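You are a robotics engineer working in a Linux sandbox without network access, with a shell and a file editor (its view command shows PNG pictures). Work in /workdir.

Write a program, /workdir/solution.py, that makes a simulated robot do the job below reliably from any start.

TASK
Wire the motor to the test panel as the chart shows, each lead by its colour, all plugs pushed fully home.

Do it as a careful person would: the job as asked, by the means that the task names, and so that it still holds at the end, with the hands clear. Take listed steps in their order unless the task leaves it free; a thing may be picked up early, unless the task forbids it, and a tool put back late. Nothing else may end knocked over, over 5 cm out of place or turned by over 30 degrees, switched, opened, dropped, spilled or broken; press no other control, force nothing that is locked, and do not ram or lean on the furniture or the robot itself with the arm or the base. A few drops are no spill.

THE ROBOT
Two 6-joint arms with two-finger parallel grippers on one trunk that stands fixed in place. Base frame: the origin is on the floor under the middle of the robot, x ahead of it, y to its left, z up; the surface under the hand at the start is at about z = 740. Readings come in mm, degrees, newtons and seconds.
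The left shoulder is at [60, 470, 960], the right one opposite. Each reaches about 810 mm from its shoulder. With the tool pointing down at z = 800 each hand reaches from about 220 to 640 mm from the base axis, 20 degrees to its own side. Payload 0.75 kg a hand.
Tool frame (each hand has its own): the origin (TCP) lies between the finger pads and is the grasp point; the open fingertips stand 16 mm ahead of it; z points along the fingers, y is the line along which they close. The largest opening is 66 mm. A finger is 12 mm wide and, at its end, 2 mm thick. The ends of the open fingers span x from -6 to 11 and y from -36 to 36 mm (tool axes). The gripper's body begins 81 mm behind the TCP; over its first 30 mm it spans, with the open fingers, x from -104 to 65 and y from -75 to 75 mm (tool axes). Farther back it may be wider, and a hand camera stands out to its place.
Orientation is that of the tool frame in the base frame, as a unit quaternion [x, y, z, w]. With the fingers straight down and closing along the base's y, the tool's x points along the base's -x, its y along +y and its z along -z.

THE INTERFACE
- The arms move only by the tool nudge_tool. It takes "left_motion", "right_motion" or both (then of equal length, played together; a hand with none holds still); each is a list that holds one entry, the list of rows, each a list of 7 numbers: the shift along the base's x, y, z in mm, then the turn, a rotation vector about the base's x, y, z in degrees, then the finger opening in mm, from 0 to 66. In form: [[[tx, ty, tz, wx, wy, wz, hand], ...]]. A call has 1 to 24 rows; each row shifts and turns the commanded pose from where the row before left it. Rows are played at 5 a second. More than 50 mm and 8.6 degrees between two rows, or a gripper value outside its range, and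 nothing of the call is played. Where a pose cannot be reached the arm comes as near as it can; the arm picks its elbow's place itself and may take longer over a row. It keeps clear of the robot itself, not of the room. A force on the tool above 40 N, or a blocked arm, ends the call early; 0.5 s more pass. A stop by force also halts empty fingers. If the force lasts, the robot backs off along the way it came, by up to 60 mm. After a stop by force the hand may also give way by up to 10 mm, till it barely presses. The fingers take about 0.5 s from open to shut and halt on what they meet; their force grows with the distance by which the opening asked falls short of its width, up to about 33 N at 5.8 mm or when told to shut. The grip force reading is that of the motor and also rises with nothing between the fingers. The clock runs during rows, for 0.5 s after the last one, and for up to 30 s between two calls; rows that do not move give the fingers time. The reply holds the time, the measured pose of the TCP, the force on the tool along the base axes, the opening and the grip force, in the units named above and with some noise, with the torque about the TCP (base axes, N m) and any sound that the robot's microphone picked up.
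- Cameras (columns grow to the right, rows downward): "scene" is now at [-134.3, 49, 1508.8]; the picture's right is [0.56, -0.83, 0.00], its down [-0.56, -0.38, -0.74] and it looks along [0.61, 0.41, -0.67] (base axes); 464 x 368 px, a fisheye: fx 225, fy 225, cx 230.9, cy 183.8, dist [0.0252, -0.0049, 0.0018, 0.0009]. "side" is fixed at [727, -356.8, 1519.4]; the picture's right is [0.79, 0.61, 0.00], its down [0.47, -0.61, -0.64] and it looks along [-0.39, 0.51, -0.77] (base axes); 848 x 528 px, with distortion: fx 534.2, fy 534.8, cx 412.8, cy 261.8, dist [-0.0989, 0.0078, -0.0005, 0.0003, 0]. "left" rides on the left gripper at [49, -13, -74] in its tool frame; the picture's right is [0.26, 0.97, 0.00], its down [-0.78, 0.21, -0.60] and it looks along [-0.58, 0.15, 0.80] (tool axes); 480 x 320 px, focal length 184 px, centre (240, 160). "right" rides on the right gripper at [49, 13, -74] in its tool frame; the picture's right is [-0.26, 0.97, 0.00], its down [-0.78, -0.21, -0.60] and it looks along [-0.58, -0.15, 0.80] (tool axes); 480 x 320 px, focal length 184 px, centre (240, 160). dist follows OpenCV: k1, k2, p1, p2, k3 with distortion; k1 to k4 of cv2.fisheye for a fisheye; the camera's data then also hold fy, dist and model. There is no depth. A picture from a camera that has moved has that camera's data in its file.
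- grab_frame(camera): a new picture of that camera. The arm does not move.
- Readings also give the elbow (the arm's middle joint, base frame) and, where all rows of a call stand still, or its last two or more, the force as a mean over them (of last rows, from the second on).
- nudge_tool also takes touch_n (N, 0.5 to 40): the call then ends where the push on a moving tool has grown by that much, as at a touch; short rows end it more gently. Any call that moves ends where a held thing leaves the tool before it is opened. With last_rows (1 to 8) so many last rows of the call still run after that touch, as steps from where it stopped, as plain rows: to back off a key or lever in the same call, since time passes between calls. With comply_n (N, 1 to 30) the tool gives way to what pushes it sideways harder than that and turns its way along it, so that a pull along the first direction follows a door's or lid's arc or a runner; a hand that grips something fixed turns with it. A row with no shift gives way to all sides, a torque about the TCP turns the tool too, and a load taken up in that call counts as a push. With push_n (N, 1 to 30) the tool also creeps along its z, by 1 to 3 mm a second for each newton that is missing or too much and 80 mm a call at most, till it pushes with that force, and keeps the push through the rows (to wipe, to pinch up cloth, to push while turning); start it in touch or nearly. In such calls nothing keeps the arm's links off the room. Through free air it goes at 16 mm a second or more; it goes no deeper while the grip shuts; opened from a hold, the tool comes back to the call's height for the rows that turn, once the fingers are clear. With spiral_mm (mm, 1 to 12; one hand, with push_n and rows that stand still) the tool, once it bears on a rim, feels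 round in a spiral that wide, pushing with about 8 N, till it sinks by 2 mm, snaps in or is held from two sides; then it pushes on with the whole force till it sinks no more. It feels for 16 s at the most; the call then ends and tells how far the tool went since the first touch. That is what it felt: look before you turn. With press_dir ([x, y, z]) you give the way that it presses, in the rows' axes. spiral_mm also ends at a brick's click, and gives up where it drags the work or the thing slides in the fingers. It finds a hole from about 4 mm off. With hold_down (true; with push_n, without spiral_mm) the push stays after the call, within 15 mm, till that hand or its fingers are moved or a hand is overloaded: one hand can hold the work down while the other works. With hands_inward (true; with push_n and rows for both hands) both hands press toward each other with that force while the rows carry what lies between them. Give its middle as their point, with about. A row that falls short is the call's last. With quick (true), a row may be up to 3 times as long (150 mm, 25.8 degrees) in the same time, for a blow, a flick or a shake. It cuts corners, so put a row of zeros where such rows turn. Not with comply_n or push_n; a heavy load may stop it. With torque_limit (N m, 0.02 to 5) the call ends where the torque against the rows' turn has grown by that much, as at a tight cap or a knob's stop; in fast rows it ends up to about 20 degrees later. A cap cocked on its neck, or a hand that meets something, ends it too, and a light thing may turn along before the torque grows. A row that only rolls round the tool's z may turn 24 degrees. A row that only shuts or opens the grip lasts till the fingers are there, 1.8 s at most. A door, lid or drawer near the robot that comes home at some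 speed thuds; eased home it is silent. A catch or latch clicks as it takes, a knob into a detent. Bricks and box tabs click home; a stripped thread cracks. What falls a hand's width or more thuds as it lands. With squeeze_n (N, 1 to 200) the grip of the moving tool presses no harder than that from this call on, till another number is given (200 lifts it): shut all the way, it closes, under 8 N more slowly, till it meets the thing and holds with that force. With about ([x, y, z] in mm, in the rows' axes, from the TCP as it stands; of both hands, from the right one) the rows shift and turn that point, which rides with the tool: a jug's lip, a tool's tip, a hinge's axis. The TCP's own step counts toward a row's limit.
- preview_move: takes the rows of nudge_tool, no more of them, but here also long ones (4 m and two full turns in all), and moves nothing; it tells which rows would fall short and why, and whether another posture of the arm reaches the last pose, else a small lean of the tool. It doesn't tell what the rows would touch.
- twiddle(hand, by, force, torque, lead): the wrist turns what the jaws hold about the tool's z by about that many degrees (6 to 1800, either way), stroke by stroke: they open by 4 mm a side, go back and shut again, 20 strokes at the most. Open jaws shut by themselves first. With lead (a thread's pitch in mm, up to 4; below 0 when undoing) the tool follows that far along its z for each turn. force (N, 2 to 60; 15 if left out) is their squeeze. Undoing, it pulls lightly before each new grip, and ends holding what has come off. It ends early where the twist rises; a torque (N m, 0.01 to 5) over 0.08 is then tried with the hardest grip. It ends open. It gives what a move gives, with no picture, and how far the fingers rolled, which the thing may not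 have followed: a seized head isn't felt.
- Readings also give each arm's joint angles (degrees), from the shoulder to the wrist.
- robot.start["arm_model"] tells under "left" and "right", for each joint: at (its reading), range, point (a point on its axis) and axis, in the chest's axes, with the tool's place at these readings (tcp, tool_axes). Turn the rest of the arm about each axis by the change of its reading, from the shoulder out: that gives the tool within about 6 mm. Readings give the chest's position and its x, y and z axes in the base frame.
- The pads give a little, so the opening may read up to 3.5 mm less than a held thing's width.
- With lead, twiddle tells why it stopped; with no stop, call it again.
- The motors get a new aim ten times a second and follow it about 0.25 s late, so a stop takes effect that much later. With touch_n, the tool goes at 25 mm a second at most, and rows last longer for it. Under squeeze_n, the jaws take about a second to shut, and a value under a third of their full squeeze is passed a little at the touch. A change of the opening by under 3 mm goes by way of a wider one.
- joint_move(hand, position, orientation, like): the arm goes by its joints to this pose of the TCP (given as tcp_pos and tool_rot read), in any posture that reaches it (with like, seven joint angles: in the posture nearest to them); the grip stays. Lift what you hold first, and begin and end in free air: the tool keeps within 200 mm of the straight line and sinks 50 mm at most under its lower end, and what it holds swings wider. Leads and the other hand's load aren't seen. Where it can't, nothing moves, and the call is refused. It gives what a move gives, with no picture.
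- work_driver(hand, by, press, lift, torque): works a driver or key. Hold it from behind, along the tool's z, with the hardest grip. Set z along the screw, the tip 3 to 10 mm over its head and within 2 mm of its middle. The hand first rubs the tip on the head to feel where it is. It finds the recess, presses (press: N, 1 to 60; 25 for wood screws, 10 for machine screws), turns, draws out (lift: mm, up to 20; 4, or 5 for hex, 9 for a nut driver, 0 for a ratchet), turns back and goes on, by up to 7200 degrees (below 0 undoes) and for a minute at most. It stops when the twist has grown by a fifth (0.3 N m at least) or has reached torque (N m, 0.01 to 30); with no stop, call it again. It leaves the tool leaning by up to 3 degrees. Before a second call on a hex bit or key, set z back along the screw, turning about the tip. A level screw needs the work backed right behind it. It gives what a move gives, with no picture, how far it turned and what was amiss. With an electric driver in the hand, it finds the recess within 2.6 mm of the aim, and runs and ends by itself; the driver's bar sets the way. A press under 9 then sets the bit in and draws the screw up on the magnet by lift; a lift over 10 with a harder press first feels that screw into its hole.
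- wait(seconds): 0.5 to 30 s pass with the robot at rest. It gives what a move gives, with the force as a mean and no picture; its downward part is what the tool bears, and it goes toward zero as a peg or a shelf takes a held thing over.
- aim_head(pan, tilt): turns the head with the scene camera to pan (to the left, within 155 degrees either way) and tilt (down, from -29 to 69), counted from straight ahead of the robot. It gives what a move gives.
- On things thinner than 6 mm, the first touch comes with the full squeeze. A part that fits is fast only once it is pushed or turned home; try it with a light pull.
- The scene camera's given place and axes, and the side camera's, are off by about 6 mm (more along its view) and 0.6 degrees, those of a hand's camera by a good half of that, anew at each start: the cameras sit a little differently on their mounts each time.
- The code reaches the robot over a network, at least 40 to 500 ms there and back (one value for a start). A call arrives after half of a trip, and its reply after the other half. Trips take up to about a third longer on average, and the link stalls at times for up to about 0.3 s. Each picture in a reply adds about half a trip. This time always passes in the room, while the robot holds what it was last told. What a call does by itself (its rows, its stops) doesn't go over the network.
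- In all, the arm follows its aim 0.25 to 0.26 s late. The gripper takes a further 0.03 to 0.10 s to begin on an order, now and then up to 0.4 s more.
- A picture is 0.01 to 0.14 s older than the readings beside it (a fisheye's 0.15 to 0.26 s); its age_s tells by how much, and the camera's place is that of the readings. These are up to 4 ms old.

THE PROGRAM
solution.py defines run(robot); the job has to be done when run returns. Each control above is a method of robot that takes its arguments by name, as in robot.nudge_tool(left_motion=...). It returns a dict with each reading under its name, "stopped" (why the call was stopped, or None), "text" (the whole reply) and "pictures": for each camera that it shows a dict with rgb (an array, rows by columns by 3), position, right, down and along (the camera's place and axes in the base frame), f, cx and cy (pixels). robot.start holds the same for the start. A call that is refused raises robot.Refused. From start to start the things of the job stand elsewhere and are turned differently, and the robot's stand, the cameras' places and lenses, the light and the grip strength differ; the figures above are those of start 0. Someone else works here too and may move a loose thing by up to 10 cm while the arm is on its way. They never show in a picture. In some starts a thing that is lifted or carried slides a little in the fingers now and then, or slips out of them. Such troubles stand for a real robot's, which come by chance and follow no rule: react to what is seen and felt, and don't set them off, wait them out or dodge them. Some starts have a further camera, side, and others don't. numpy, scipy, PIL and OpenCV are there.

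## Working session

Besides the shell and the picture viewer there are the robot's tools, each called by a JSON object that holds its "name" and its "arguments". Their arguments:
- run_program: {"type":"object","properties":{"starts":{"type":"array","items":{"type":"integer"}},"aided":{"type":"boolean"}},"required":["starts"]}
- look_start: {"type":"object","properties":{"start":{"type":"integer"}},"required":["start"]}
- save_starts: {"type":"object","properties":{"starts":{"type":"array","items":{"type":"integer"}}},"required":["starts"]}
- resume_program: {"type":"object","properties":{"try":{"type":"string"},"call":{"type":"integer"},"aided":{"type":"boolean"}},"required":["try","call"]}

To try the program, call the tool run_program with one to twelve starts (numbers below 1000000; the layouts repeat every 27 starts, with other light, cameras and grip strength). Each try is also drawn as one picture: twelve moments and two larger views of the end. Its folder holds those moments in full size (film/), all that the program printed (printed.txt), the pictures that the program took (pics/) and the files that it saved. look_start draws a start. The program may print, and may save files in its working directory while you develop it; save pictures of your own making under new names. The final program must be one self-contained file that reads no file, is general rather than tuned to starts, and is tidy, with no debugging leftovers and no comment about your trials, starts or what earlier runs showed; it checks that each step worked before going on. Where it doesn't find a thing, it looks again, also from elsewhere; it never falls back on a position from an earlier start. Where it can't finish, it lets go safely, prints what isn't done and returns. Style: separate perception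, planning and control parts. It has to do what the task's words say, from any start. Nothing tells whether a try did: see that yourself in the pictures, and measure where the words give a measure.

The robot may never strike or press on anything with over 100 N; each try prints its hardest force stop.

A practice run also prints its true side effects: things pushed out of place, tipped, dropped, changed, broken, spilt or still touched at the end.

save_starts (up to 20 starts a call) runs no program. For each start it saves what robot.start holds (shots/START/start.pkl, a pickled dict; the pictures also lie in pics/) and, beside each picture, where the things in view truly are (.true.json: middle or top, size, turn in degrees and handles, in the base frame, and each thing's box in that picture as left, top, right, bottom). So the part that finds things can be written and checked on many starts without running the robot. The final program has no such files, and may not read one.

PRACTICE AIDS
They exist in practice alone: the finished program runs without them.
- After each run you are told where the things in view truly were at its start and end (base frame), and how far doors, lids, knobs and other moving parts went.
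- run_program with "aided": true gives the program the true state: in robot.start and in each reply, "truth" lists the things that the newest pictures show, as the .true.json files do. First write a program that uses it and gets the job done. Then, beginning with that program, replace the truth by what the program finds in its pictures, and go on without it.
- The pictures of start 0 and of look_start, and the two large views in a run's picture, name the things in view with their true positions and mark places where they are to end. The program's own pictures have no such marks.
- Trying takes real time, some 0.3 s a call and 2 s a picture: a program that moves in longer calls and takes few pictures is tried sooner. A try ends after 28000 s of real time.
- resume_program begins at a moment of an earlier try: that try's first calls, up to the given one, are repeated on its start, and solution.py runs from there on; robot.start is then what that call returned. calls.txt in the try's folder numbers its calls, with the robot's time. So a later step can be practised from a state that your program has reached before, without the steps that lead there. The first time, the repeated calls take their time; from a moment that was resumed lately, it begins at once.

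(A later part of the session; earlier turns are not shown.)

```bash
cd /workdir && cat src/50_task.py
```

```text
# ======================================================================================
# Control: the job
# ======================================================================================

CLEARLY_SEEN, DIMLY_SEEN = 0.42, 0.25        # scores of a plug in a close view
SEARCH = np.array([(0, 0), (0, 0), (2, 0), (-2, 0), (0, 2), (0, -2), (4, 0), (-4, 0)], float)      # where a pin tries for its hole


class Wiring:
    """Looks, picks, plugs in and checks, with one hand over the bench at a time."""

    def __init__(self, robot):
        self.robot, self.bench, self.calibration = robot, Bench(), Calibration()
        self.arms = {hand: Arm(robot, hand, self.calibration.errors[hand]) for hand in SIDE}
        self.mats = {}
        self.unheard = set()      # the sockets whose plugs went in without a snap
        self.motor_lost = False   # it was not where it was thought to be
        self.arm = None           # the one that is over the bench
        self.last_view = None

    # ---- moving and looking

    def use(self, hand):
        if self.arm is not self.arms[hand]:
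            self.park()
            self.arm = self.arms[hand]

    def park(self):
        if self.arm:
            self.go(PARKED[self.arm.hand])
            self.arm = None

    def go(self, goal, opening=None, lowest=CRUISE_Z, step=45.0):
        arm = self.arm
        route = plan_route(self.bench, arm.hand, arm.command, goal, max(opening or 0, arm.width), lowest)
        return arm.travel(route, step, opening=opening)

    def view(self, thing=None):
        """A picture of the working hand, placed by a unit in it if one is named."""
        view = self.last_view = self.arm.picture()
        view.place(self.arm.errors)
        fit = thing and self.calibration.observe(view, thing, self.bench.free_sockets)
        if fit and thing is self.bench.motor:
            self.motor_lost = fit.absent
        self.bench.read_colours(view, self.mats[view.hand])
        if fit: note('   fit', thing.name, fit.good, '%.0f/%d' % (fit.support, fit.in_view), self.arm.pose.step_to(view.tool), np.array(list(fit.rings.values())))  # dev
        return view

    def reckoned(self, point):
        """Where the arm reckons a point to be that its last view showed."""
        return self.arm.pose.to_world(self.last_view.tool.to_local(point))

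    def look_at(self, target, eye, hand=None):
        """A view of a place from about target + eye, by the given hand if that can get there."""
        plans = {name: plan_look(self.bench, name, arm.command, target, np.array(eye, float)) for name, arm in self.arms.items()}
        hand = min(plans, key=lambda name: plans[name][0] - 3 * (name == hand))
        if plans[hand][1] is None:
            return None
        self.use(hand)
        self.go(plans[hand][1], opening=66, lowest=890)
        view = self.view(self.bench.nearest_unit(target))
        self.bench.note_leads(view)
        return view

    # ---- the panel and the motor

    def find_units(self, things):
        """Finds units with the head's camera, the hands out of its way."""
        self.park()
        for pan, tilt in ((3, 52), (-18, 46), (22, 46)):
            self.robot.aim_head(pan=pan, tilt=tilt)
            view = View(self.robot.grab_frame(camera="scene")["pictures"]["scene"])
            for thing in list(things):
                score, pose = search_unit(view, thing)
                note('scene', thing.name, score, pose and pose.at)  # dev
                if score > 0.58:
                    if not thing.pose or np.abs(thing.pose.step_to(pose) / [22, 22, 1, 1, 1, 6]).max() > 1:
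                        thing.pose = pose
                        self.calibration.doubt(thing, 10, 2)
                    things = [other for other in things if other is not thing]
            if not things:
                return True
        return False

    def find_motor_again(self):
        """If the motor was missed, it may have been moved."""
        motor = self.bench.motor
        if self.motor_lost:
            note('REFIND', 'motor')  # dev
            self.find_units([motor])
            self.look_at(motor.pose.at, (-120, 0, 220))

    def calibrate(self, hand):
        """Shows a hand's camera the units from several sides, to learn its mount and the arm's errors."""
        bench, side, views = self.bench, SIDE[hand], []
        self.use(hand)
        outer, inner = (bench.socket(name) for name in (("AMMETER IN", "SUPPLY NEUTRAL") if side > 0 else ("FIELD OUT", "LAMP OUT")))
        for target, eye, heading in ((outer - [90, 0, 0], (-30, 0, 270), 190), (outer + [10, 0, 0], (-150, 0, 170), 150),
                                     (outer + [30, -30 * side, 0], (-190, 0, 140), 185), (inner - [60, 0, 0], (-50, 0, 250), 240),
                                     (inner - [90, -40 * side, 0], (-30, -50 * side, 270), 100)):
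            headings = [side * (heading + aside) for aside in (0, 25, -25, 50)]
            tool = plan_look(bench, hand, PARKED[hand].turned(about_z(side * (heading - 180)), PARKED[hand].at),
                             target, np.array(eye, float), headings)[1]
            if tool and self.go(tool, opening=66, lowest=890):
                views.append(self.arm.picture())
        self.arm.errors.fitted_mount = fit_mount(hand, views)
        for view, thing in itertools.product(views, bench.units[::int(side)]):
            fit = self.calibration.observe(view, thing, bench.free_sockets)
            if fit: note('   cal', thing.name, fit.good, '%.0f/%d' % (fit.support, fit.in_view), self.arm.errors.values)  # dev
        self.mats[hand] = mat_colour(views, bench.panel)
        return views

    def survey(self):
        for hand, arm in self.arms.items():
            arm.travel([arm.command.shifted(UP * max(0, 980 - arm.command.at[2])), PARKED[hand]], opening=66)
        if not self.find_units(self.bench.units):
            return False
        views = self.calibrate("right") + self.calibrate("left")
        for view in views:
            view.place(self.calibration.errors[view.hand])
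            self.bench.read_colours(view, self.mats[view.hand])
            self.bench.note_leads(view)
        for colour in CHART:
            self.bench.loose[colour] = distinct([plug for view in views for plug in rough_plugs([view], colour, self.bench, True)], 28)[:2]
            tell(colour, self.bench.loose[colour])  # dev
        for view in views: show(view, sum(self.bench.loose.values(), []), 'survey')  # dev
        return True

    # ---- finding a plug

    def places_to_look(self, colour, sockets):
        """Where a loose plug of a colour should be, then all along the bench."""
        bench = self.bench
        anchors = [bench.socket(name) - [60, 0, DECK_HEIGHT] for name in CHART[colour] if name in bench.seated]
        if bench.loose[colour]:
            last = np.mean([plug.middle for plug in bench.loose[colour]], axis=0)
            for anchor in anchors:
                span = 60 + 0.55 * np.linalg.norm(np.subtract(*map(bench.socket, CHART[colour])))
                last = anchor + unit(last - anchor) * min(np.linalg.norm(last - anchor), span)
            yield last
        yield from anchors
        rows = bench.panel.pose.to_world(grid([-170, -30], np.arange(-480, 330, 160), [-DECK_HEIGHT]))
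        yield from sorted(rows, key=lambda place: abs(place[1] - bench.socket(sockets[0])[1]))

    def locate(self, colour, sockets):
        """The loose plugs of a colour as they lie now, and the views that show them."""
        bench = self.bench
        wanted = sum(name not in bench.seated for name in CHART[colour])
        expected = choose_plug(bench, bench.loose[colour], sockets)[1]
        hand = expected and expected.style.hand
        for place in self.places_to_look(colour, sockets):
            view = self.look_at(place, (-70, 0, 270), hand)
            plugs = find_plugs([view], colour, bench)[:wanted] if view else []
            if view: tell(colour, plugs); show(view, plugs, 'look')  # dev
            if plugs:
                views, hand = [view], view.hand
                if len(plugs) < wanted or any(plug.score < 0.52 or abs(plug.axis[2]) > 0.01 for plug in plugs):
                    views += filter(None, [self.look_at(plugs[0].middle, (-40, 110 * SIDE[hand], 220), hand)])
                    plugs = find_plugs(views, colour, bench)[:wanted]
                    tell(colour, plugs); show(views[-1], plugs, 'look2')  # dev
                if plugs:
                    bench.loose[colour] = plugs
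                    return plugs, views
            hand = self.arm and self.arm.hand
        return [], []

    # ---- picking up and putting down

    def see_again(self, colour, plug, views):
        """Adds a view to those of a plug and finds it anew; where they disagree, the new view counts alone."""
        views[:] = views[-2:] + [self.view(self.bench.nearest_unit(plug.middle))]
        plugs = [refine_plug(views, colour, plug, self.bench)]
        if plugs[0].score < 0.48:
            del views[:-1]
            plugs = find_plugs(views, colour, self.bench) or plugs * (plugs[0].score > 0.38)
        plug = min(plugs, key=lambda other: np.linalg.norm(other.middle - plug.middle), default=None)
        tell(colour, [plug] if plug else []); show(views[-1], plugs, 'again%d' % len(views))  # dev
        return plug

    def reach_for(self, grasp, socket, views, failed):
        """Brings the open fingers close to a plug, which is found anew on the way.

        Gives the grasp as the arm reckons it, or None.
        """
        self.use(grasp.style.hand)
        arm, standoff = self.arm, 70
        if not self.go(grasp.tool.shifted(-grasp.onward * standoff + UP * 20), opening=44, lowest=880):
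            return None
        for _ in range(5):
            aim = grasp.tool.shifted(-grasp.onward * standoff)
            arm.arrive(aim, grasp.onward, opening=44 if standoff > 30 else 28)
            plug = self.see_again(COLOUR_OF[socket], grasp.plug, views)
            renewed = plug and plan_grasp(self.bench, plug, socket, [arm.hand], failed, grasp)[1]
            if not renewed:
                return None
            grasp, change = renewed, grasp.tool.step_to(renewed.tool)
            moved, twist = np.linalg.norm(change[:3]), np.linalg.norm(change[3:])
            note('   pick', tuple(grasp.style[1:]), grasp.depth, 'moved %.1f twist %.1f' % (moved, twist))  # dev
            if standoff < 30 and moved < 7 and twist < 9:
                grasp.plug = Plug(self.reckoned(plug.middle) + plug.axis * BODY_MIDDLE, plug.axis)
                return grasp
            standoff = 24
            if moved > 25 or twist > 30:
                standoff = 70
                arm.shift(UP * 30)
                self.go(grasp.tool.shifted(-grasp.onward * standoff + UP * 20), lowest=830)
        return None

    def shut_on(self, grasp):
        """Shuts the fingers on the plug that they have reached for; gives how it should then sit in them."""
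        arm, plug = self.arm, grasp.plug

        def ahead():
            return (plug.middle - arm.pose.to_world(grasp.hold.middle)) @ grasp.onward
        arm.opening = grasp.style.opening
        arm.trim(grasp.hold.middle, plug.middle - grasp.onward * 20, grasp.onward, 1.5)
        touched = arm.feel_along(grasp.onward, ahead(), 7 if grasp.grounded else 1)
        if touched and grasp.grounded and grasp.style.roll:        # the lower finger lets the hand sink as it closes in
            arm.shift(grasp.onward, opening=2 * grasp.style.radius + 2.5)
        short = ahead() if touched and grasp.grounded and abs(ahead()) < 5 else 0
        note('   down', plug.middle - arm.pose.to_world(grasp.hold.middle), 'F', arm.force)  # dev
        if touched:
            arm.relax()
        if not arm.grip(0):
            arm.grip(0)
        held = plug.placed(arm.pose.shifted(grasp.onward * short).inverse())
        axis = unit(held.axis * [1, 0, 1])
        note('   shut', arm.width, 'F', arm.force, 'middle', held.middle)  # dev
        return Plug(held.middle * [1, 0, 1] + axis * BODY_MIDDLE, axis)

    def pick(self, grasp):
        """Takes and lifts the plug that the fingers have reached for; gives how it should sit in them, or None."""
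        arm, hold = self.arm, self.shut_on(grasp)
        if not arm.holds(grasp.style.part):
            arm.grip(grasp.style.opening)
        arm.shift(-grasp.onward * 38, step=10)
        if arm.holds(grasp.style.part):
            return hold
        arm.shift(UP * 30, opening=30)
        return None

    def see_hold(self, colour, hold, thing=None):
        """How a held plug sits now, from a view that may also be placed by a unit."""
        view = self.view(thing)
        seen = max((fit_hold(view, colour, hold, doubt) for doubt in (0.7, 3.0)),
                   key=lambda found: found.score - 0.005 * np.linalg.norm(found.tip - hold.tip))
        tell_hold(self, view, colour, hold, seen, thing)  # dev
        return seen

    def put_down(self, hold, socket):
        """Lays the held plug on the table, where it can be taken for its socket."""
        arm = self.arm
        tool = arm.width > 1 and plan_put_down(self.bench, arm.hand, arm.pose, hold, socket)
        note('put down', tool and (hold.placed(tool).middle, heading_of(hold.placed(tool).axis)))  # dev
        if tool and self.go(tool.shifted(UP * 40), lowest=790, step=30):
            arm.arrive(tool.shifted(UP * 16), -UP)
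        if arm.width > 1:
            held = hold.placed(arm.pose)
            lowest = np.vstack([held.tip, held.middle - UP * BODY_RADIUS, hand_points(arm.pose, 12)[0]])
            arm.feel_along(-UP, (lowest[:, 2] - self.bench.ground(lowest)).min(), 1)
        self.bench.loose[COLOUR_OF[socket]] = [hold.placed(arm.pose)]
        arm.grip(26)
        arm.shift(UP * 50)

    # ---- plugging in

    def carry(self, hold, socket, by=(0, 0, 0)):
        """Brings a held plug upright well over its socket, or to a place off it in the unit's axes; true if it got there."""
        arm, bench = self.arm, self.bench
        heading = plan_insertion(bench, arm.hand, hold, socket, arm.pose)[1]
        note('insert', socket, heading)  # dev
        if heading is None:
            return False
        tool = upright_pose(hold, bench.socket(socket) + UP * 30 + bench.unit_of(socket).pose.axes @ by, heading)
        return (strain(bench, arm.hand, tool, 12) < np.inf and self.go(tool.shifted(UP * 15), lowest=tool.at[2] + 15, step=30)
                and arm.arrive(tool, -UP))

    def line_up(self, hold, socket):
        """Brings a held plug by sight close over its socket: (how it sits now, the insertion or None)."""
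        arm, bench, thing = self.arm, self.bench, self.bench.unit_of(socket)
        mouth = bench.socket(socket)
        for tilt in (4, 7, 7, 9):
            heading = plan_insertion(bench, arm.hand, hold, socket, arm.pose)[1]
            if heading is None or not arm.holds():
                break
            arm.arrive(upright_pose(hold, mouth + UP * HOVER, heading), -UP)
            hold = self.see_hold(COLOUR_OF[socket], hold, thing)
            if hold.score < DIMLY_SEEN or not arm.holds() or thing is bench.motor and self.motor_lost:
                break
            mouth = self.reckoned(bench.socket(socket))
            insertion = Insertion(arm, hold, mouth, heading)
            note('   miss', insertion.offset, 'tilt %.1f' % angle_between(hold.placed(arm.pose).axis, -UP))  # dev
            if np.linalg.norm(insertion.offset - UP * HOVER) < 6 and angle_between(hold.placed(arm.pose).axis, -UP) < tilt:
                return hold, insertion
        return hold, None

    def let_go(self):
        self.arm.grip(22)
        self.arm.shift(-self.arm.command.axes[:, 2] * 55, step=14)

    def see_standing(self, socket, view=None):
        """The plug that should stand in a socket, as a view shows it."""
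        view = view or self.view(self.bench.unit_of(socket))
        plug = fit_standing(view, COLOUR_OF[socket], self.bench.socket(socket))
        note('   standing', socket, 'rise %.1f' % (plug.tip - self.bench.home(socket).tip)[2], 'tilt %.0f sc %.2f' % (angle_between(plug.axis, -UP), plug.score), true_near(self.bench.socket(socket))); show(view, [plug], 'stand ' + socket)  # dev
        return plug

    def insert(self, hold, socket):
        """Carries a held plug to its socket and pushes it home, or else lays it down again."""
        arm, sidesteps = self.arm, [(-45, 70, 10), (-45, -70, 10)]
        hold = self.see_hold(COLOUR_OF[socket], hold) if arm.holds() else hold
        for aside in SEARCH if hold.score > CLEARLY_SEEN and self.carry(hold, socket) else ():
            hold, insertion = self.line_up(hold, socket)
            if not insertion:
                break
            if not insertion.enter(aside):
                note('RIM', socket)  # dev
                insertion.withdraw()
            elif insertion.drive_home(SEATING_FORCE + 6 * (not sidesteps)) or not (arm.holds() and insertion.withdraw()):
                self.let_go()
                note('PUSHED', arm.hand, COLOUR_OF[socket], socket, insertion.snapped)  # dev
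                if insertion.snapped: self.see_standing(socket)  # dev
                if not insertion.snapped:
                    self.unheard.add(socket)
                if insertion.snapped or self.see_standing(socket).score > DIMLY_SEEN:
                    self.bench.seated.add(socket)
                return
            else:
                # Its own lead may have got under it; a swing to one side draws that off the socket.
                note('JAM', socket)  # dev
                hold = insertion.hold
                if not sidesteps:
                    break
                self.carry(hold, socket, sidesteps.pop())
                if not self.carry(hold, socket):
                    break
        self.put_down(hold, socket)

    def connect(self, sockets):
        """Gets a loose plug of their colour into one of the sockets."""
        colour, failed = COLOUR_OF[sockets[0]], []
        for _ in range(7):
            self.find_motor_again()
            plugs, views = self.locate(colour, sockets)
            socket, planned = choose_plug(self.bench, plugs, sockets, failed)
            if not planned:
                note('NO GRASP' if plugs else 'NOT FOUND', colour)  # dev
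                return
            note('PICK', colour, socket, tuple(planned.style), planned.depth, planned.plug.middle)  # dev
            grasp = self.reach_for(planned, socket, views, failed)
            hold = grasp and self.pick(grasp)
            if not hold:
                failed.append((grasp or planned).style)
                note('MISSED', colour)  # dev
                continue
            self.bench.loose[colour], failed = [plug for plug in plugs if plug is not planned.plug], []
            self.insert(hold, socket)
            if socket in self.bench.seated:
                note('HOME', colour, socket)  # dev
                return
            note('FAILED', colour, socket)  # dev
            if _L.clock > LIMIT: break  # dev

    # ---- checking

    def unlatched(self):
        """How many plugs in the sockets were not heard to snap home, or were heard to pop out again."""
        sounds = [sound for arm in self.arms.values() for sound in arm.sounds]
        return len(self.bench.seated) - sounds.count("snap") + sounds.count("pop")

    def press_home(self, socket):
        """Takes the plug that should stand in a socket and pushes it on, from another side if a lead is in the way.

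        If no plug is felt there, the socket is free again.
        """
        bench, hold, tried = self.bench, make_hold(50), []
        note('PRESS', socket)  # dev
        for _ in range(3):
            hand, heading = plan_press(bench, hold, socket, tried)
            if heading is None:
                return
            tried.append(heading)
            tool = upright_pose(hold, bench.home(socket).tip, heading)
            tool = tool.shifted(-50 * tool.axes[:, 2])
            self.use(hand)
            if self.go(tool, opening=26) and self.arm.arrive(tool, -UP):
                depth = (bench.socket(socket) - self.see_standing(socket).tip)[2]
                insertion = Insertion(self.arm, hold, self.reckoned(bench.socket(socket)), heading)
                taken = insertion.regrip(np.clip(depth, 11, PIN_LENGTH - 2))
                if taken:
                    insertion.seat(18)
                elif self.arm.width < 7:
                    bench.seated.remove(socket)
                self.let_go()
                if taken or socket not in bench.seated:
                    return

    def inspect(self):
        """Looks at every socket, and presses on the plugs that seem proud or missing, the most doubtful first."""
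        bench = self.bench
        doubts = {name: 10.0 * (name in self.unheard) for name in bench.seated}
        for thing in bench.units:
            names = list(thing.sockets)
            for pair in zip(names[::2], names[1::2]):
                middle = np.mean([bench.socket(name) for name in pair], axis=0)
                view = self.look_at(middle + UP * 5, thing.pose.axes @ [-125, 0, 115], self.arm and self.arm.hand)
                for name in bench.seated.intersection(pair if view else ()):
                    plug = self.see_standing(name, view)
                    doubts[name] += (plug.tip - bench.home(name).tip)[2] + 40 * max(0, CLEARLY_SEEN - plug.score)
        self.unheard.clear()
        for rank, name in enumerate(sorted(doubts, key=doubts.get, reverse=True)):
            if doubts[name] > 2.5 or rank < 3 * self.unlatched():
                self.press_home(name)

    def wire(self):
        """Does the job, going over it again while a socket is left free."""
        if not self.survey():
            print("The panel or the motor was not found.")
            return
        for _ in range(3):
            for sockets in WIRING_ORDER:
                free = [name for name in sockets if name not in self.bench.seated]
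                if _L.clock > LIMIT: break  # dev
                if free:
                    self.connect(free)
            self.inspect()
            if _L.clock > LIMIT: break  # dev
            if not self.bench.free_sockets:
                break
        self.park()

    def undone(self):
        return ([f"no {COLOUR_OF[name]} plug is in {name}" for name in self.bench.free_sockets]
                + ["a plug may not be fully home"] * (self.unlatched() > 0))


def run(robot):
    wiring = Wiring(robot)
    wiring.wire()
    print("Not done: " + "; ".join(wiring.undone()) + "." if wiring.undone() else "All ten plugs are home.")
```

```bash
cd /workdir && cat src/24_units.py
```

```text
# ======================================================================================
# Perception: the panel and the motor
# ======================================================================================

def search_unit(view, thing):
    """Finds a unit in a wide view by its pale deck, dark front and coloured part: (score, pose)."""
    red, green, blue = np.log(view.rgb + 8).transpose(2, 0, 1)
    level = np.log(view.grey + 8)
    if thing.name == "panel":
        tint, mark = soft_step((red + green) / 2 - blue, 0.7, 0.5), grid([58, 82], [-30, 0, 30], [0])
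    else:
        tint, mark = soft_step(red - green, 0.5, 0.4), grid([52, 70], [-15, 0, 15], [40])
    half = thing.length / 2
    front, rear, high, low = (grid([DECK_FRONT + x], np.linspace(8 - half, half - 8, 12), [z])
                              for x, z in ((9, 0), (thing.depth - 12, 0), (0, -10), (0, -24)))
    inner, outer = (grid([-12, 12], [step - half, half - step], [0]) for step in (7, -7))

    def score(places, yaw):
        def read(points, image=level):
            return np.nan_to_num(sample(image, view.project(places[:, None] + points @ about_z(yaw).T)))

        def contrast(pale, dark, least):
            return soft_step(read(pale) - read(dark), least, 2 * least).mean(axis=1)
        return (contrast(front, high, 0.7) + contrast(rear, high, 0.7) + contrast(front, low, 0.7)
                + contrast(inner, outer, 0.2) + 2 * read(mark, tint).mean(axis=1)) / 6

    def best(places, yaws):
        scores = np.array([score(places, yaw) for yaw in yaws])
        i, j = np.unravel_index(scores.argmax(), scores.shape)
        return scores[i, j], places[j], yaws[i]

    places = grid(np.arange(300, 800, 8), np.arange(-600, 600, 8), [DECK_Z])
    near_tint = cv2.dilate(tint, np.ones((15, 15), np.uint8))
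    places = places[sample(near_tint, view.project(places + mark.mean(axis=0))) > 0.5]
    if not len(places):
        return 0.0, None
    _, place, yaw = best(places, np.arange(-42, 43, 3 if thing.name == "panel" else 6))
    found, place, yaw = best(place + grid(np.arange(-8, 9, 2), np.arange(-10, 11, 2), [0]), yaw + np.arange(-5, 5.1, 0.5))
    return found, Pose(place, about_z(yaw))


def unit_edges(thing, eye, free):
    """The outlines of a unit that can show from an eye point: the deck's, and the rings of the free sockets."""
    (front, right, floor), (rear, left, _) = thing.deck
    spacing = 5.5 * min(1, box_distance(thing.pose.to_local(eye), thing.deck) / 220)
    edges = (straight_edge((front, left, 0), (front, right, 0), (1, 0, 0), spacing)
             + straight_edge((rear, left, 0), (rear, right, 0), (-1, 0, 0), 12)
             + straight_edge((front, left, 0), (rear, left, 0), (0, -1, 0), spacing)
             + straight_edge((front, right, 0), (rear, right, 0), (0, 1, 0), spacing))
    if thing.name == "panel" and thing.pose.to_local(eye)[0] < front - 25:
        edges += straight_edge((front, left, floor), (front, right, floor), (-1, 0, 0), 12)
    rings = [round_edge(np.array([0.0, y, RING_HEIGHT]), RING_RADIUS, 20) for name, y in thing.sockets.items() if name in free]
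    return sum(rings, edges).placed(thing.pose), len(edges.points)


def ring_candidates(view, thing):
    """Places on the deck's level, near the row of sockets, that look like a dark ring on a pale face."""
    xs, ys = np.arange(-45.0, 46), np.arange(-thing.length / 2 - 25, thing.length / 2 + 26)
    places = thing.pose.to_world(grid(xs, ys, [RING_HEIGHT])).reshape(len(xs), len(ys), 3)
    flat = sample(view.masked(np.log(view.rgb[..., 0] + 20)), view.project(places))
    radius = np.hypot(*np.mgrid[-11:12, -11:12])
    dark, pale = (radius > 3.5) & (radius < 5.8), (radius > 7.5) & (radius < 10.5)
    seen = cv2.filter2D(np.isfinite(flat).astype(np.float32), -1, dark / dark.sum()) > 0.99
    flat = np.nan_to_num(flat, nan=5.0)
    inside, outside = (cv2.filter2D(flat, -1, part / part.sum()) for part in (dark, pale))
    uneven = cv2.filter2D(flat ** 2, -1, dark / dark.sum()) - inside ** 2
    score = seen * (outside - inside) / (np.sqrt(np.maximum(uneven, 0)) + 0.15)
    rows, columns = np.nonzero((score >= cv2.dilate(score, np.ones((13, 13)))) & (score > 0.7))
    return places[rows, columns][np.argsort(-score[rows, columns])[:6]]


@dataclass
class UnitFit:
    camera: Pose              # where the camera truly is, if the unit stands where it is thought to
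    spread: np.ndarray
    rings: dict               # socket: how much of its ring shows, from 0 to 1
    support: float            # the number of edge points that agree
    in_view: int              # and of those that might

    @property
    def good(self):
        return self.support > max(36, 0.4 * self.in_view) and max(self.rings.values(), default=1) > 0.35

    @property
    def absent(self):
        return self.support < 0.3 * self.in_view or max(self.rings.values(), default=1) < 0.18


def fit_unit(view, thing, free, spread):
    """Lines the model of a unit up with a hand's view of it; None where too little of it is in view."""
    edges, straight = unit_edges(thing, view.camera.at, free)
    image, names = view.masked(view.rgb[..., 0]), [name for name in thing.sockets if name in free]
    in_view = np.isfinite(sample(image, view.project(edges.points))).sum()
    if in_view < 36:
        return None
    starts = [np.zeros(3)]
    for place, name in itertools.product(ring_candidates(view, thing), names):
        by = thing.socket(name) - place
        if by @ np.linalg.solve(spread[:3, :3], by) < 36 and min(np.linalg.norm(by - old) for old in starts) > 2:
            starts.append(by)

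    def merit(fit):
        strayed = view.camera.step_to(fit[0])
        return fit[1].sum() + fit[1][straight:].sum() - strayed @ np.linalg.solve(spread, strayed) / 2

    schedules = (12, 8, 5, 3, 2, 1.5, 1.5), (5, 5, 5, 3, 3, 2, 1.5, 1.5), (2.5, 2, 2, 1.5, 1.5)
    camera, agreement, left = max((align_camera(view, image, edges, view.camera, spread, reaches, view.camera.shifted(by))
                                   for by in starts for reaches in schedules), key=merit)
    shown = np.isfinite(sample(image, view.project(edges.points, camera)))
    rings = {name: agrees.mean() for name, agrees, seen
             in zip(names, agreement[straight:].reshape(-1, 20), shown[straight:].reshape(-1, 20)) if seen.mean() > 0.7}
    return UnitFit(camera, left, rings, agreement.sum(), shown.sum())


class Calibration:
    """A Kalman filter over where the units stand and over the errors of both hands."""

    SLOTS = {"panel": slice(0, 3), "motor": slice(3, 6), "left": slice(6, 18), "right": slice(18, 30)}
    PLAY = np.array([0.15, 0.15, 0.18, 0.4, 0.3, 0.4])        # of each joint, anew in each view

    def __init__(self):
        self.errors = {hand: HandErrors(hand) for hand in SIDE}
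        self.covariance = np.diag(np.concatenate([np.ones(6), HandErrors.SPREAD, HandErrors.SPREAD]) ** 2)

    def doubt(self, thing, shift, twist):
        slot = self.SLOTS[thing.name]
        self.covariance[slot, slot] += np.diag(np.square([shift, shift, twist]))

    def observe(self, view, thing, free):
        """Fits a unit in a view; a good fit improves the filter and places the view exactly."""
        errors = self.errors[view.hand]
        view.place(errors)
        by_error = np.array([view.camera.step_to(errors.true_pose(view.reading, nudge).carry(errors.mount(nudge))) * 10
                             for nudge in np.eye(12) / 10]).T
        effect = np.zeros((6, len(self.covariance)))
        effect[:, self.SLOTS[view.hand]] = by_error
        effect[:, self.SLOTS[thing.name]] = -np.array(
            [*np.eye(6)[:2], [*np.radians(np.cross(UP, view.camera.at - thing.pose.at)), *UP]]).T
        noise = by_error[:, :6] * self.PLAY ** 2 @ by_error[:, :6].T + np.diag(np.square([0.5, 0.5, 0.5, 0.1, 0.1, 0.1]))
        before = self.covariance.copy()
        for wider, shift in ((1, 0.5), (10, 0.5), (1, 10))[:3 if thing.name == "motor" else 2]:
            if thing.name == "motor":
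                self.doubt(thing, shift, shift / 2)
            spread = effect @ self.covariance @ effect.T + wider * noise
            fit = fit_unit(view, thing, free, spread)
            if not fit or fit.good:
                break
        if not (fit and fit.good):
            self.covariance = before
        else:
            gain = self.covariance @ effect.T @ np.linalg.inv(spread)
            change = gain @ view.camera.step_to(fit.camera)
            self.covariance -= gain @ (spread - fit.spread) @ gain.T
            errors.values += change[self.SLOTS[view.hand]]
            relative = thing.pose.inverse().carry(fit.camera)
            x, y, yaw = change[self.SLOTS[thing.name]]
            thing.pose = Pose(thing.pose.at + [x, y, 0], about_z(yaw) @ thing.pose.axes)
            view.camera, view.mount = thing.pose.carry(relative), errors.mount()
            view.tool = view.camera.carry(view.mount.inverse())
        return fit
```

```bash
cd /workdir && cat src/10_geometry.py src/28_bench.py
```

```text
"""Wires a motor to its test panel with five coloured leads.

Each plug is taken at a slant, so that the hand's camera sees its pin, stood upright over its
socket, lined up by sight and pushed until it snaps home.  Lengths are in mm, angles in degrees.
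"""
import copy
import itertools
import re
from dataclasses import dataclass
from typing import NamedTuple

import cv2
import numpy as np
from scipy.spatial.transform import Rotation

# ======================================================================================
# The job and its things
# ======================================================================================

CHART = {
    "red": ("SUPPLY LIVE", "AMMETER IN"),
    "yellow": ("AMMETER OUT", "LAMP IN"),
    "blue": ("LAMP OUT", "FIELD IN"),
    "green": ("FIELD OUT", "ROTOR IN"),
    "black": ("ROTOR OUT", "SUPPLY NEUTRAL"),
}
COLOUR_OF = {socket: colour for colour, sockets in CHART.items() for socket in sockets}
TABLE_Z = 740.0
DECK_HEIGHT = 43.0            # the faces that carry the sockets, over the table
DECK_Z = TABLE_Z + DECK_HEIGHT
DECK_FRONT = -25.0            # their front edge, from the row of sockets
RING_RADIUS, RING_HEIGHT = 6.6, 1.0
PIN_LENGTH, PIN_RADIUS = 18.0, 2.0
BODY_END, BODY_RADIUS = 48.0, 6.0     # places on a plug are counted back from the pin's tip
BODY_MIDDLE, PLUG_LENGTH = 33.0, 56.0
PANEL_LABEL = (46, -45, 0), (103, 45, 0)


# ======================================================================================
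# Geometry and kinematics
# ======================================================================================

UP = np.array([0.0, 0.0, 1.0])
SIDE = {"left": 1.0, "right": -1.0}
UPPER_ARM, FOREARM, HAND_LENGTH, ELBOW_OFFSET = 305.94, 300.0, 199.6, 11.31
JOINT_LOW = np.array([-175.0, -104.0, 2.0, -175.0, 6.0, -175.0])      # the wrist stays bent one way
JOINT_HIGH = np.array([175.0, 70.0, 178.0, 175.0, 126.0, 175.0])


def about_z(angle):
    c, s = np.cos(np.radians(angle)), np.sin(np.radians(angle))
    return np.array([[c, -s, 0], [s, c, 0], [0, 0, 1]])


def about_y(angle):
    c, s = np.cos(np.radians(angle)), np.sin(np.radians(angle))
    return np.array([[c, 0, s], [0, 1, 0], [-s, 0, c]])


def turn(vector):
    return Rotation.from_rotvec(vector, degrees=True).as_matrix()


def turn_between(start, end):
    """The rotation vector that takes one orientation to another."""
    return Rotation.from_matrix(end @ start.T).as_rotvec(degrees=True)


def unit(vectors):
    return vectors / np.maximum(np.linalg.norm(vectors, axis=-1, keepdims=True), 1e-9)


def angle_between(a, b):
    return np.degrees(np.arccos(np.clip(np.sum(a * b, axis=-1), -1, 1)))


def swing(a, b):
    """The smallest rotation that takes direction a to direction b."""
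    return turn(unit(np.cross(a, b)) * angle_between(a, b))


def heading_of(vector):
    return np.degrees(np.arctan2(vector[1], vector[0]))


def wrap(angle):
    return (angle + 180) % 360 - 180


def leaning(heading, lean):
    """The tool with its camera side towards heading, its fingers swung that way from straight down."""
    return about_z(heading) @ about_y(-lean) @ np.diag([1.0, -1.0, -1.0])


def grid(xs, ys, zs):
    return np.array(list(itertools.product(xs, ys, zs)), float)


def corners(box):
    return grid(*zip(*box))


def box_distance(points, box):
    """How far points lie outside a box; below 0 inside it."""
    outside = np.maximum(np.array(box[0]) - points, points - np.array(box[1]))
    return np.linalg.norm(np.maximum(outside, 0), axis=-1) + np.minimum(outside.max(axis=-1), 0)


@dataclass
class Pose:
    at: np.ndarray
    axes: np.ndarray

    def to_world(self, points):
        return points @ self.axes.T + self.at

    def to_local(self, points):
        return (points - self.at) @ self.axes

    def carry(self, local):
        return Pose(self.to_world(local.at), self.axes @ local.axes)

    def inverse(self):
        return Pose(-self.at @ self.axes, self.axes.T)

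    def step_to(self, other):
        """The shift and the rotation vector, in one array, that lead to another pose."""
        return np.concatenate([other.at - self.at, turn_between(self.axes, other.axes)])

    def shifted(self, by):
        return Pose(self.at + by, self.axes)

    def turned(self, rotation, pivot):
        return Pose(pivot + rotation @ (self.at - pivot), rotation @ self.axes)


class Kinematics:
    """One arm: waist, shoulder, elbow, and a wrist whose three axes meet."""

    def __init__(self, hand):
        self.sense = -SIDE[hand]
        self.shoulder = np.array([60.0, 470.0 * SIDE[hand], 960.0])

    def pose(self, joints):
        waist = about_z(self.sense * joints[0])
        forearm = waist @ about_y(joints[1] + joints[2])
        tool = forearm @ about_z(self.sense * joints[3]) @ about_y(joints[4]) @ about_z(self.sense * joints[5])
        elbow = self.shoulder + waist @ about_y(joints[1] + ELBOW_OFFSET)[:, 2] * UPPER_ARM
        return Pose(elbow + forearm[:, 2] * FOREARM + tool[:, 2] * HAND_LENGTH, tool)

    def _reach(self, target, end):
        """Waist, shoulder and elbow that bring a point fixed to the forearm as near as can be to the target."""
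        x, y, z = target - self.shoulder
        out, lower = np.sqrt(max(x * x + y * y - end[1] ** 2, 1.0)), np.hypot(end[0], end[2])
        span = np.clip(np.hypot(out, z), abs(UPPER_ARM - lower) + 1, UPPER_ARM + lower - 0.5)
        rise = np.arccos((UPPER_ARM ** 2 + span ** 2 - lower ** 2) / (2 * UPPER_ARM * span))
        fall = np.arccos((lower ** 2 + span ** 2 - UPPER_ARM ** 2) / (2 * lower * span))
        waist = np.degrees(np.arctan2(y, x) - np.arctan2(end[1], out))
        shoulder = np.degrees(np.arctan2(out, z) - rise) - ELBOW_OFFSET
        elbow = np.degrees(rise + fall - np.arctan2(end[0], end[2])) + ELBOW_OFFSET
        return [self.sense * waist, shoulder, elbow]

    def joints(self, pose):
        arm = self._reach(pose.at - pose.axes[:, 2] * HAND_LENGTH, UP * FOREARM)
        rest = (about_z(self.sense * arm[0]) @ about_y(arm[1] + arm[2])).T @ pose.axes
        wrist = np.degrees([self.sense * np.arctan2(rest[1, 2], rest[0, 2]), np.arccos(np.clip(rest[2, 2], -1, 1)),
                            self.sense * np.arctan2(rest[2, 1], -rest[2, 0])])
        return np.concatenate([arm, wrist])

    def joints_with_wrist(self, position, wrist):
        hand = about_z(self.sense * wrist[0]) @ about_y(wrist[1])[:, 2]
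        return np.concatenate([self._reach(position, UP * FOREARM + hand * HAND_LENGTH), wrist])

    def forearm(self, pose):
        """Points along the middle of the forearm."""
        joints = self.joints(pose)
        way = about_z(self.sense * joints[0]) @ about_y(joints[1] + joints[2])[:, 2]
        return pose.at - pose.axes[:, 2] * HAND_LENGTH - np.outer([0, 100, 200], way)

    def leeway(self, pose):
        """Degrees left to the nearest joint limit, a straight elbow counting as one; below 0 out of reach."""
        joints = self.joints(pose)
        return min((joints - JOINT_LOW).min(), (JOINT_HIGH - joints).min(), (joints[2] - 22) / 2)

    def path(self, start, goal, step=45.0):
        """Poses about a row apart: the TCP goes straight while the wrist's joints turn evenly."""
        first, last = self.joints(start)[3:], self.joints(goal)[3:]

        def poses(count):
            return [self.pose(self.joints_with_wrist(start.at + (goal.at - start.at) * part, first + (last - first) * part))
                    for part in np.arange(1, count) / count] + [goal]
        rough = poses(6)
        sharpest = max(np.linalg.norm(turn_between(a.axes, b.axes)) for a, b in zip([start] + rough, rough))
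        return poses(int(max(np.linalg.norm(goal.at - start.at) / step, np.abs(last - first).max() / 14, sharpest * 0.75)) + 1)


KINEMATICS = {hand: Kinematics(hand) for hand in SIDE}


@dataclass
class Unit:
    """The panel or the motor.  Its frame lies amid its sockets, x to the rear, y along the row."""
    name: str
    length: float
    depth: float
    sockets: dict             # name: y
    parts: list               # boxes that stand on or behind the deck: (lowest, highest corner)
    pose: Pose = None

    def socket(self, name):
        return self.pose.to_world(np.array([0.0, self.sockets[name], RING_HEIGHT]))

    @property
    def deck(self):
        return (DECK_FRONT, -self.length / 2, -DECK_HEIGHT), (DECK_FRONT + self.depth, self.length / 2, 0)


def make_panel():
    sockets = {"AMMETER OUT": 205, "AMMETER IN": 155, "SUPPLY LIVE": 25, "SUPPLY NEUTRAL": -25, "LAMP IN": -150, "LAMP OUT": -200}
    meter, lamp = ((37, 143, 0), (97, 216, 12)), ((50, -197, 0), (94, -153, 66))
    return Unit("panel", 489.5, 129.3, sockets, [meter, lamp])


def make_motor():
    sockets = {"ROTOR OUT": 69, "ROTOR IN": 25, "FIELD OUT": -25, "FIELD IN": -69}
    board, drum = ((-25, -95, -43), (115, 95, -33)), ((34, -90, -32), (112, 58, 46))
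    return Unit("motor", 190, 50, sockets, [board, drum])


# ======================================================================================
# Perception: what is known of the bench
# ======================================================================================

class Bench:
    """The two units, the plugs that sit in them, and where the loose plugs were last seen."""

    def __init__(self):
        self.panel, self.motor = make_panel(), make_motor()
        self.units = [self.panel, self.motor]
        self.seated = set()                               # the sockets that have their plugs
        self.loose = {colour: [] for colour in CHART}
        self.cells = grid(np.arange(190, 700, 4), np.arange(-560, 620, 4), [TABLE_Z + 3])
        self.covered = np.zeros(len(self.cells))          # how much of a lead each cell of the table last showed

    def unit_of(self, name):
        return self.panel if name in self.panel.sockets else self.motor

    def nearest_unit(self, point):
        return min(self.units, key=lambda thing: box_distance(thing.pose.to_local(point), thing.deck))

    def socket(self, name):
        return self.unit_of(name).socket(name)

    def home(self, name):
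        """A plug pushed fully into a socket."""
        return Plug(self.socket(name) - UP * PIN_LENGTH, -UP)

    @property
    def free_sockets(self):
        return [name for thing in self.units for name in thing.sockets if name not in self.seated]

    def within(self, points):
        """Whether points are over the part of the bench where a lead can be."""
        local = self.panel.pose.to_local(points)
        return (points[..., 0] > 150) & (local[..., 0] < 135) & (np.abs(local[..., 1] + 110) < 520)

    def ground(self, points):
        """The height of the table or deck under points."""
        height = np.full(points.shape[:-1], TABLE_Z)
        for thing in self.units:
            height[box_distance(thing.pose.to_local(points) * [1, 1, 0], thing.deck) <= 0] = DECK_Z
        return height

    def implausibility(self, tips, axes):
        """A cost for plugs that sink into the bench, and a small one for those that touch nothing."""
        backs, radii = np.array([0, PIN_LENGTH, BODY_END]), np.array([PIN_RADIUS, BODY_RADIUS, BODY_RADIUS])
        points = tips[:, None] - axes[:, None] * backs[:, None]
        gap = (points[..., 2] - self.ground(points) - radii * np.sqrt(1.001 - axes[:, 2:] ** 2)).min(axis=1)
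        return 0.03 * np.maximum(-gap - 2, 0) + 0.004 * np.clip(gap - 3, 0, 10)

    def read_colours(self, view, mat):
        """Gives a view its colours, and as its maps the same with blanks where a known thing has a lead's colour."""
        view.colours = colour_maps(view, mat)
        view.maps = {name: image.copy() for name, image in view.colours.items()} | {"edges": edge_map(view)}
        known = [(self.panel.pose.to_world(corners(PANEL_LABEL)), ("yellow", "brass")),
                 (self.motor.pose.to_world(corners(self.motor.parts[1])), ("red", "brass", "black")),
                 (self.panel.pose.to_world(corners(self.panel.parts[0])), ("black",))]
        known += [(round_edge(self.socket(name), 7.5, 8).points, ("black",)) for name in self.free_sockets]
        known += [(self.socket(name) + corners(((-6, -6, 0), (6, 6, 36))), (COLOUR_OF[name],)) for name in self.seated]
        for thing in self.units:
            box, eye = corners(thing.deck), thing.pose.to_local(view.camera.at)
            for axis, end in itertools.product((0, 1), (0, 1)):
                if (eye[axis] > thing.deck[end][axis]) == end:
                    known.append((thing.pose.to_world(box[box[:, axis] == thing.deck[end][axis]]), ("black",)))
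        for points, names in known:
            covered = view.cover(points)
            for name in names:
                view.maps[name][covered] = np.nan

    def note_leads(self, view):
        leads = np.fmax.reduce([view.maps[colour] for colour in CHART])
        seen = sample(leads, view.project(self.cells))
        steep = unit(self.cells - view.camera.at)[:, 2] < -0.7
        self.covered = np.where(np.isfinite(seen) & steep, seen, self.covered)

    def clutter(self, point, radius):
        """The share of the table round a point that leads were last seen to cover."""
        near = np.abs(self.cells[:, :2] - point[:2]).max(axis=1) < radius
        return self.covered[near].mean() if near.any() else 1.0
```

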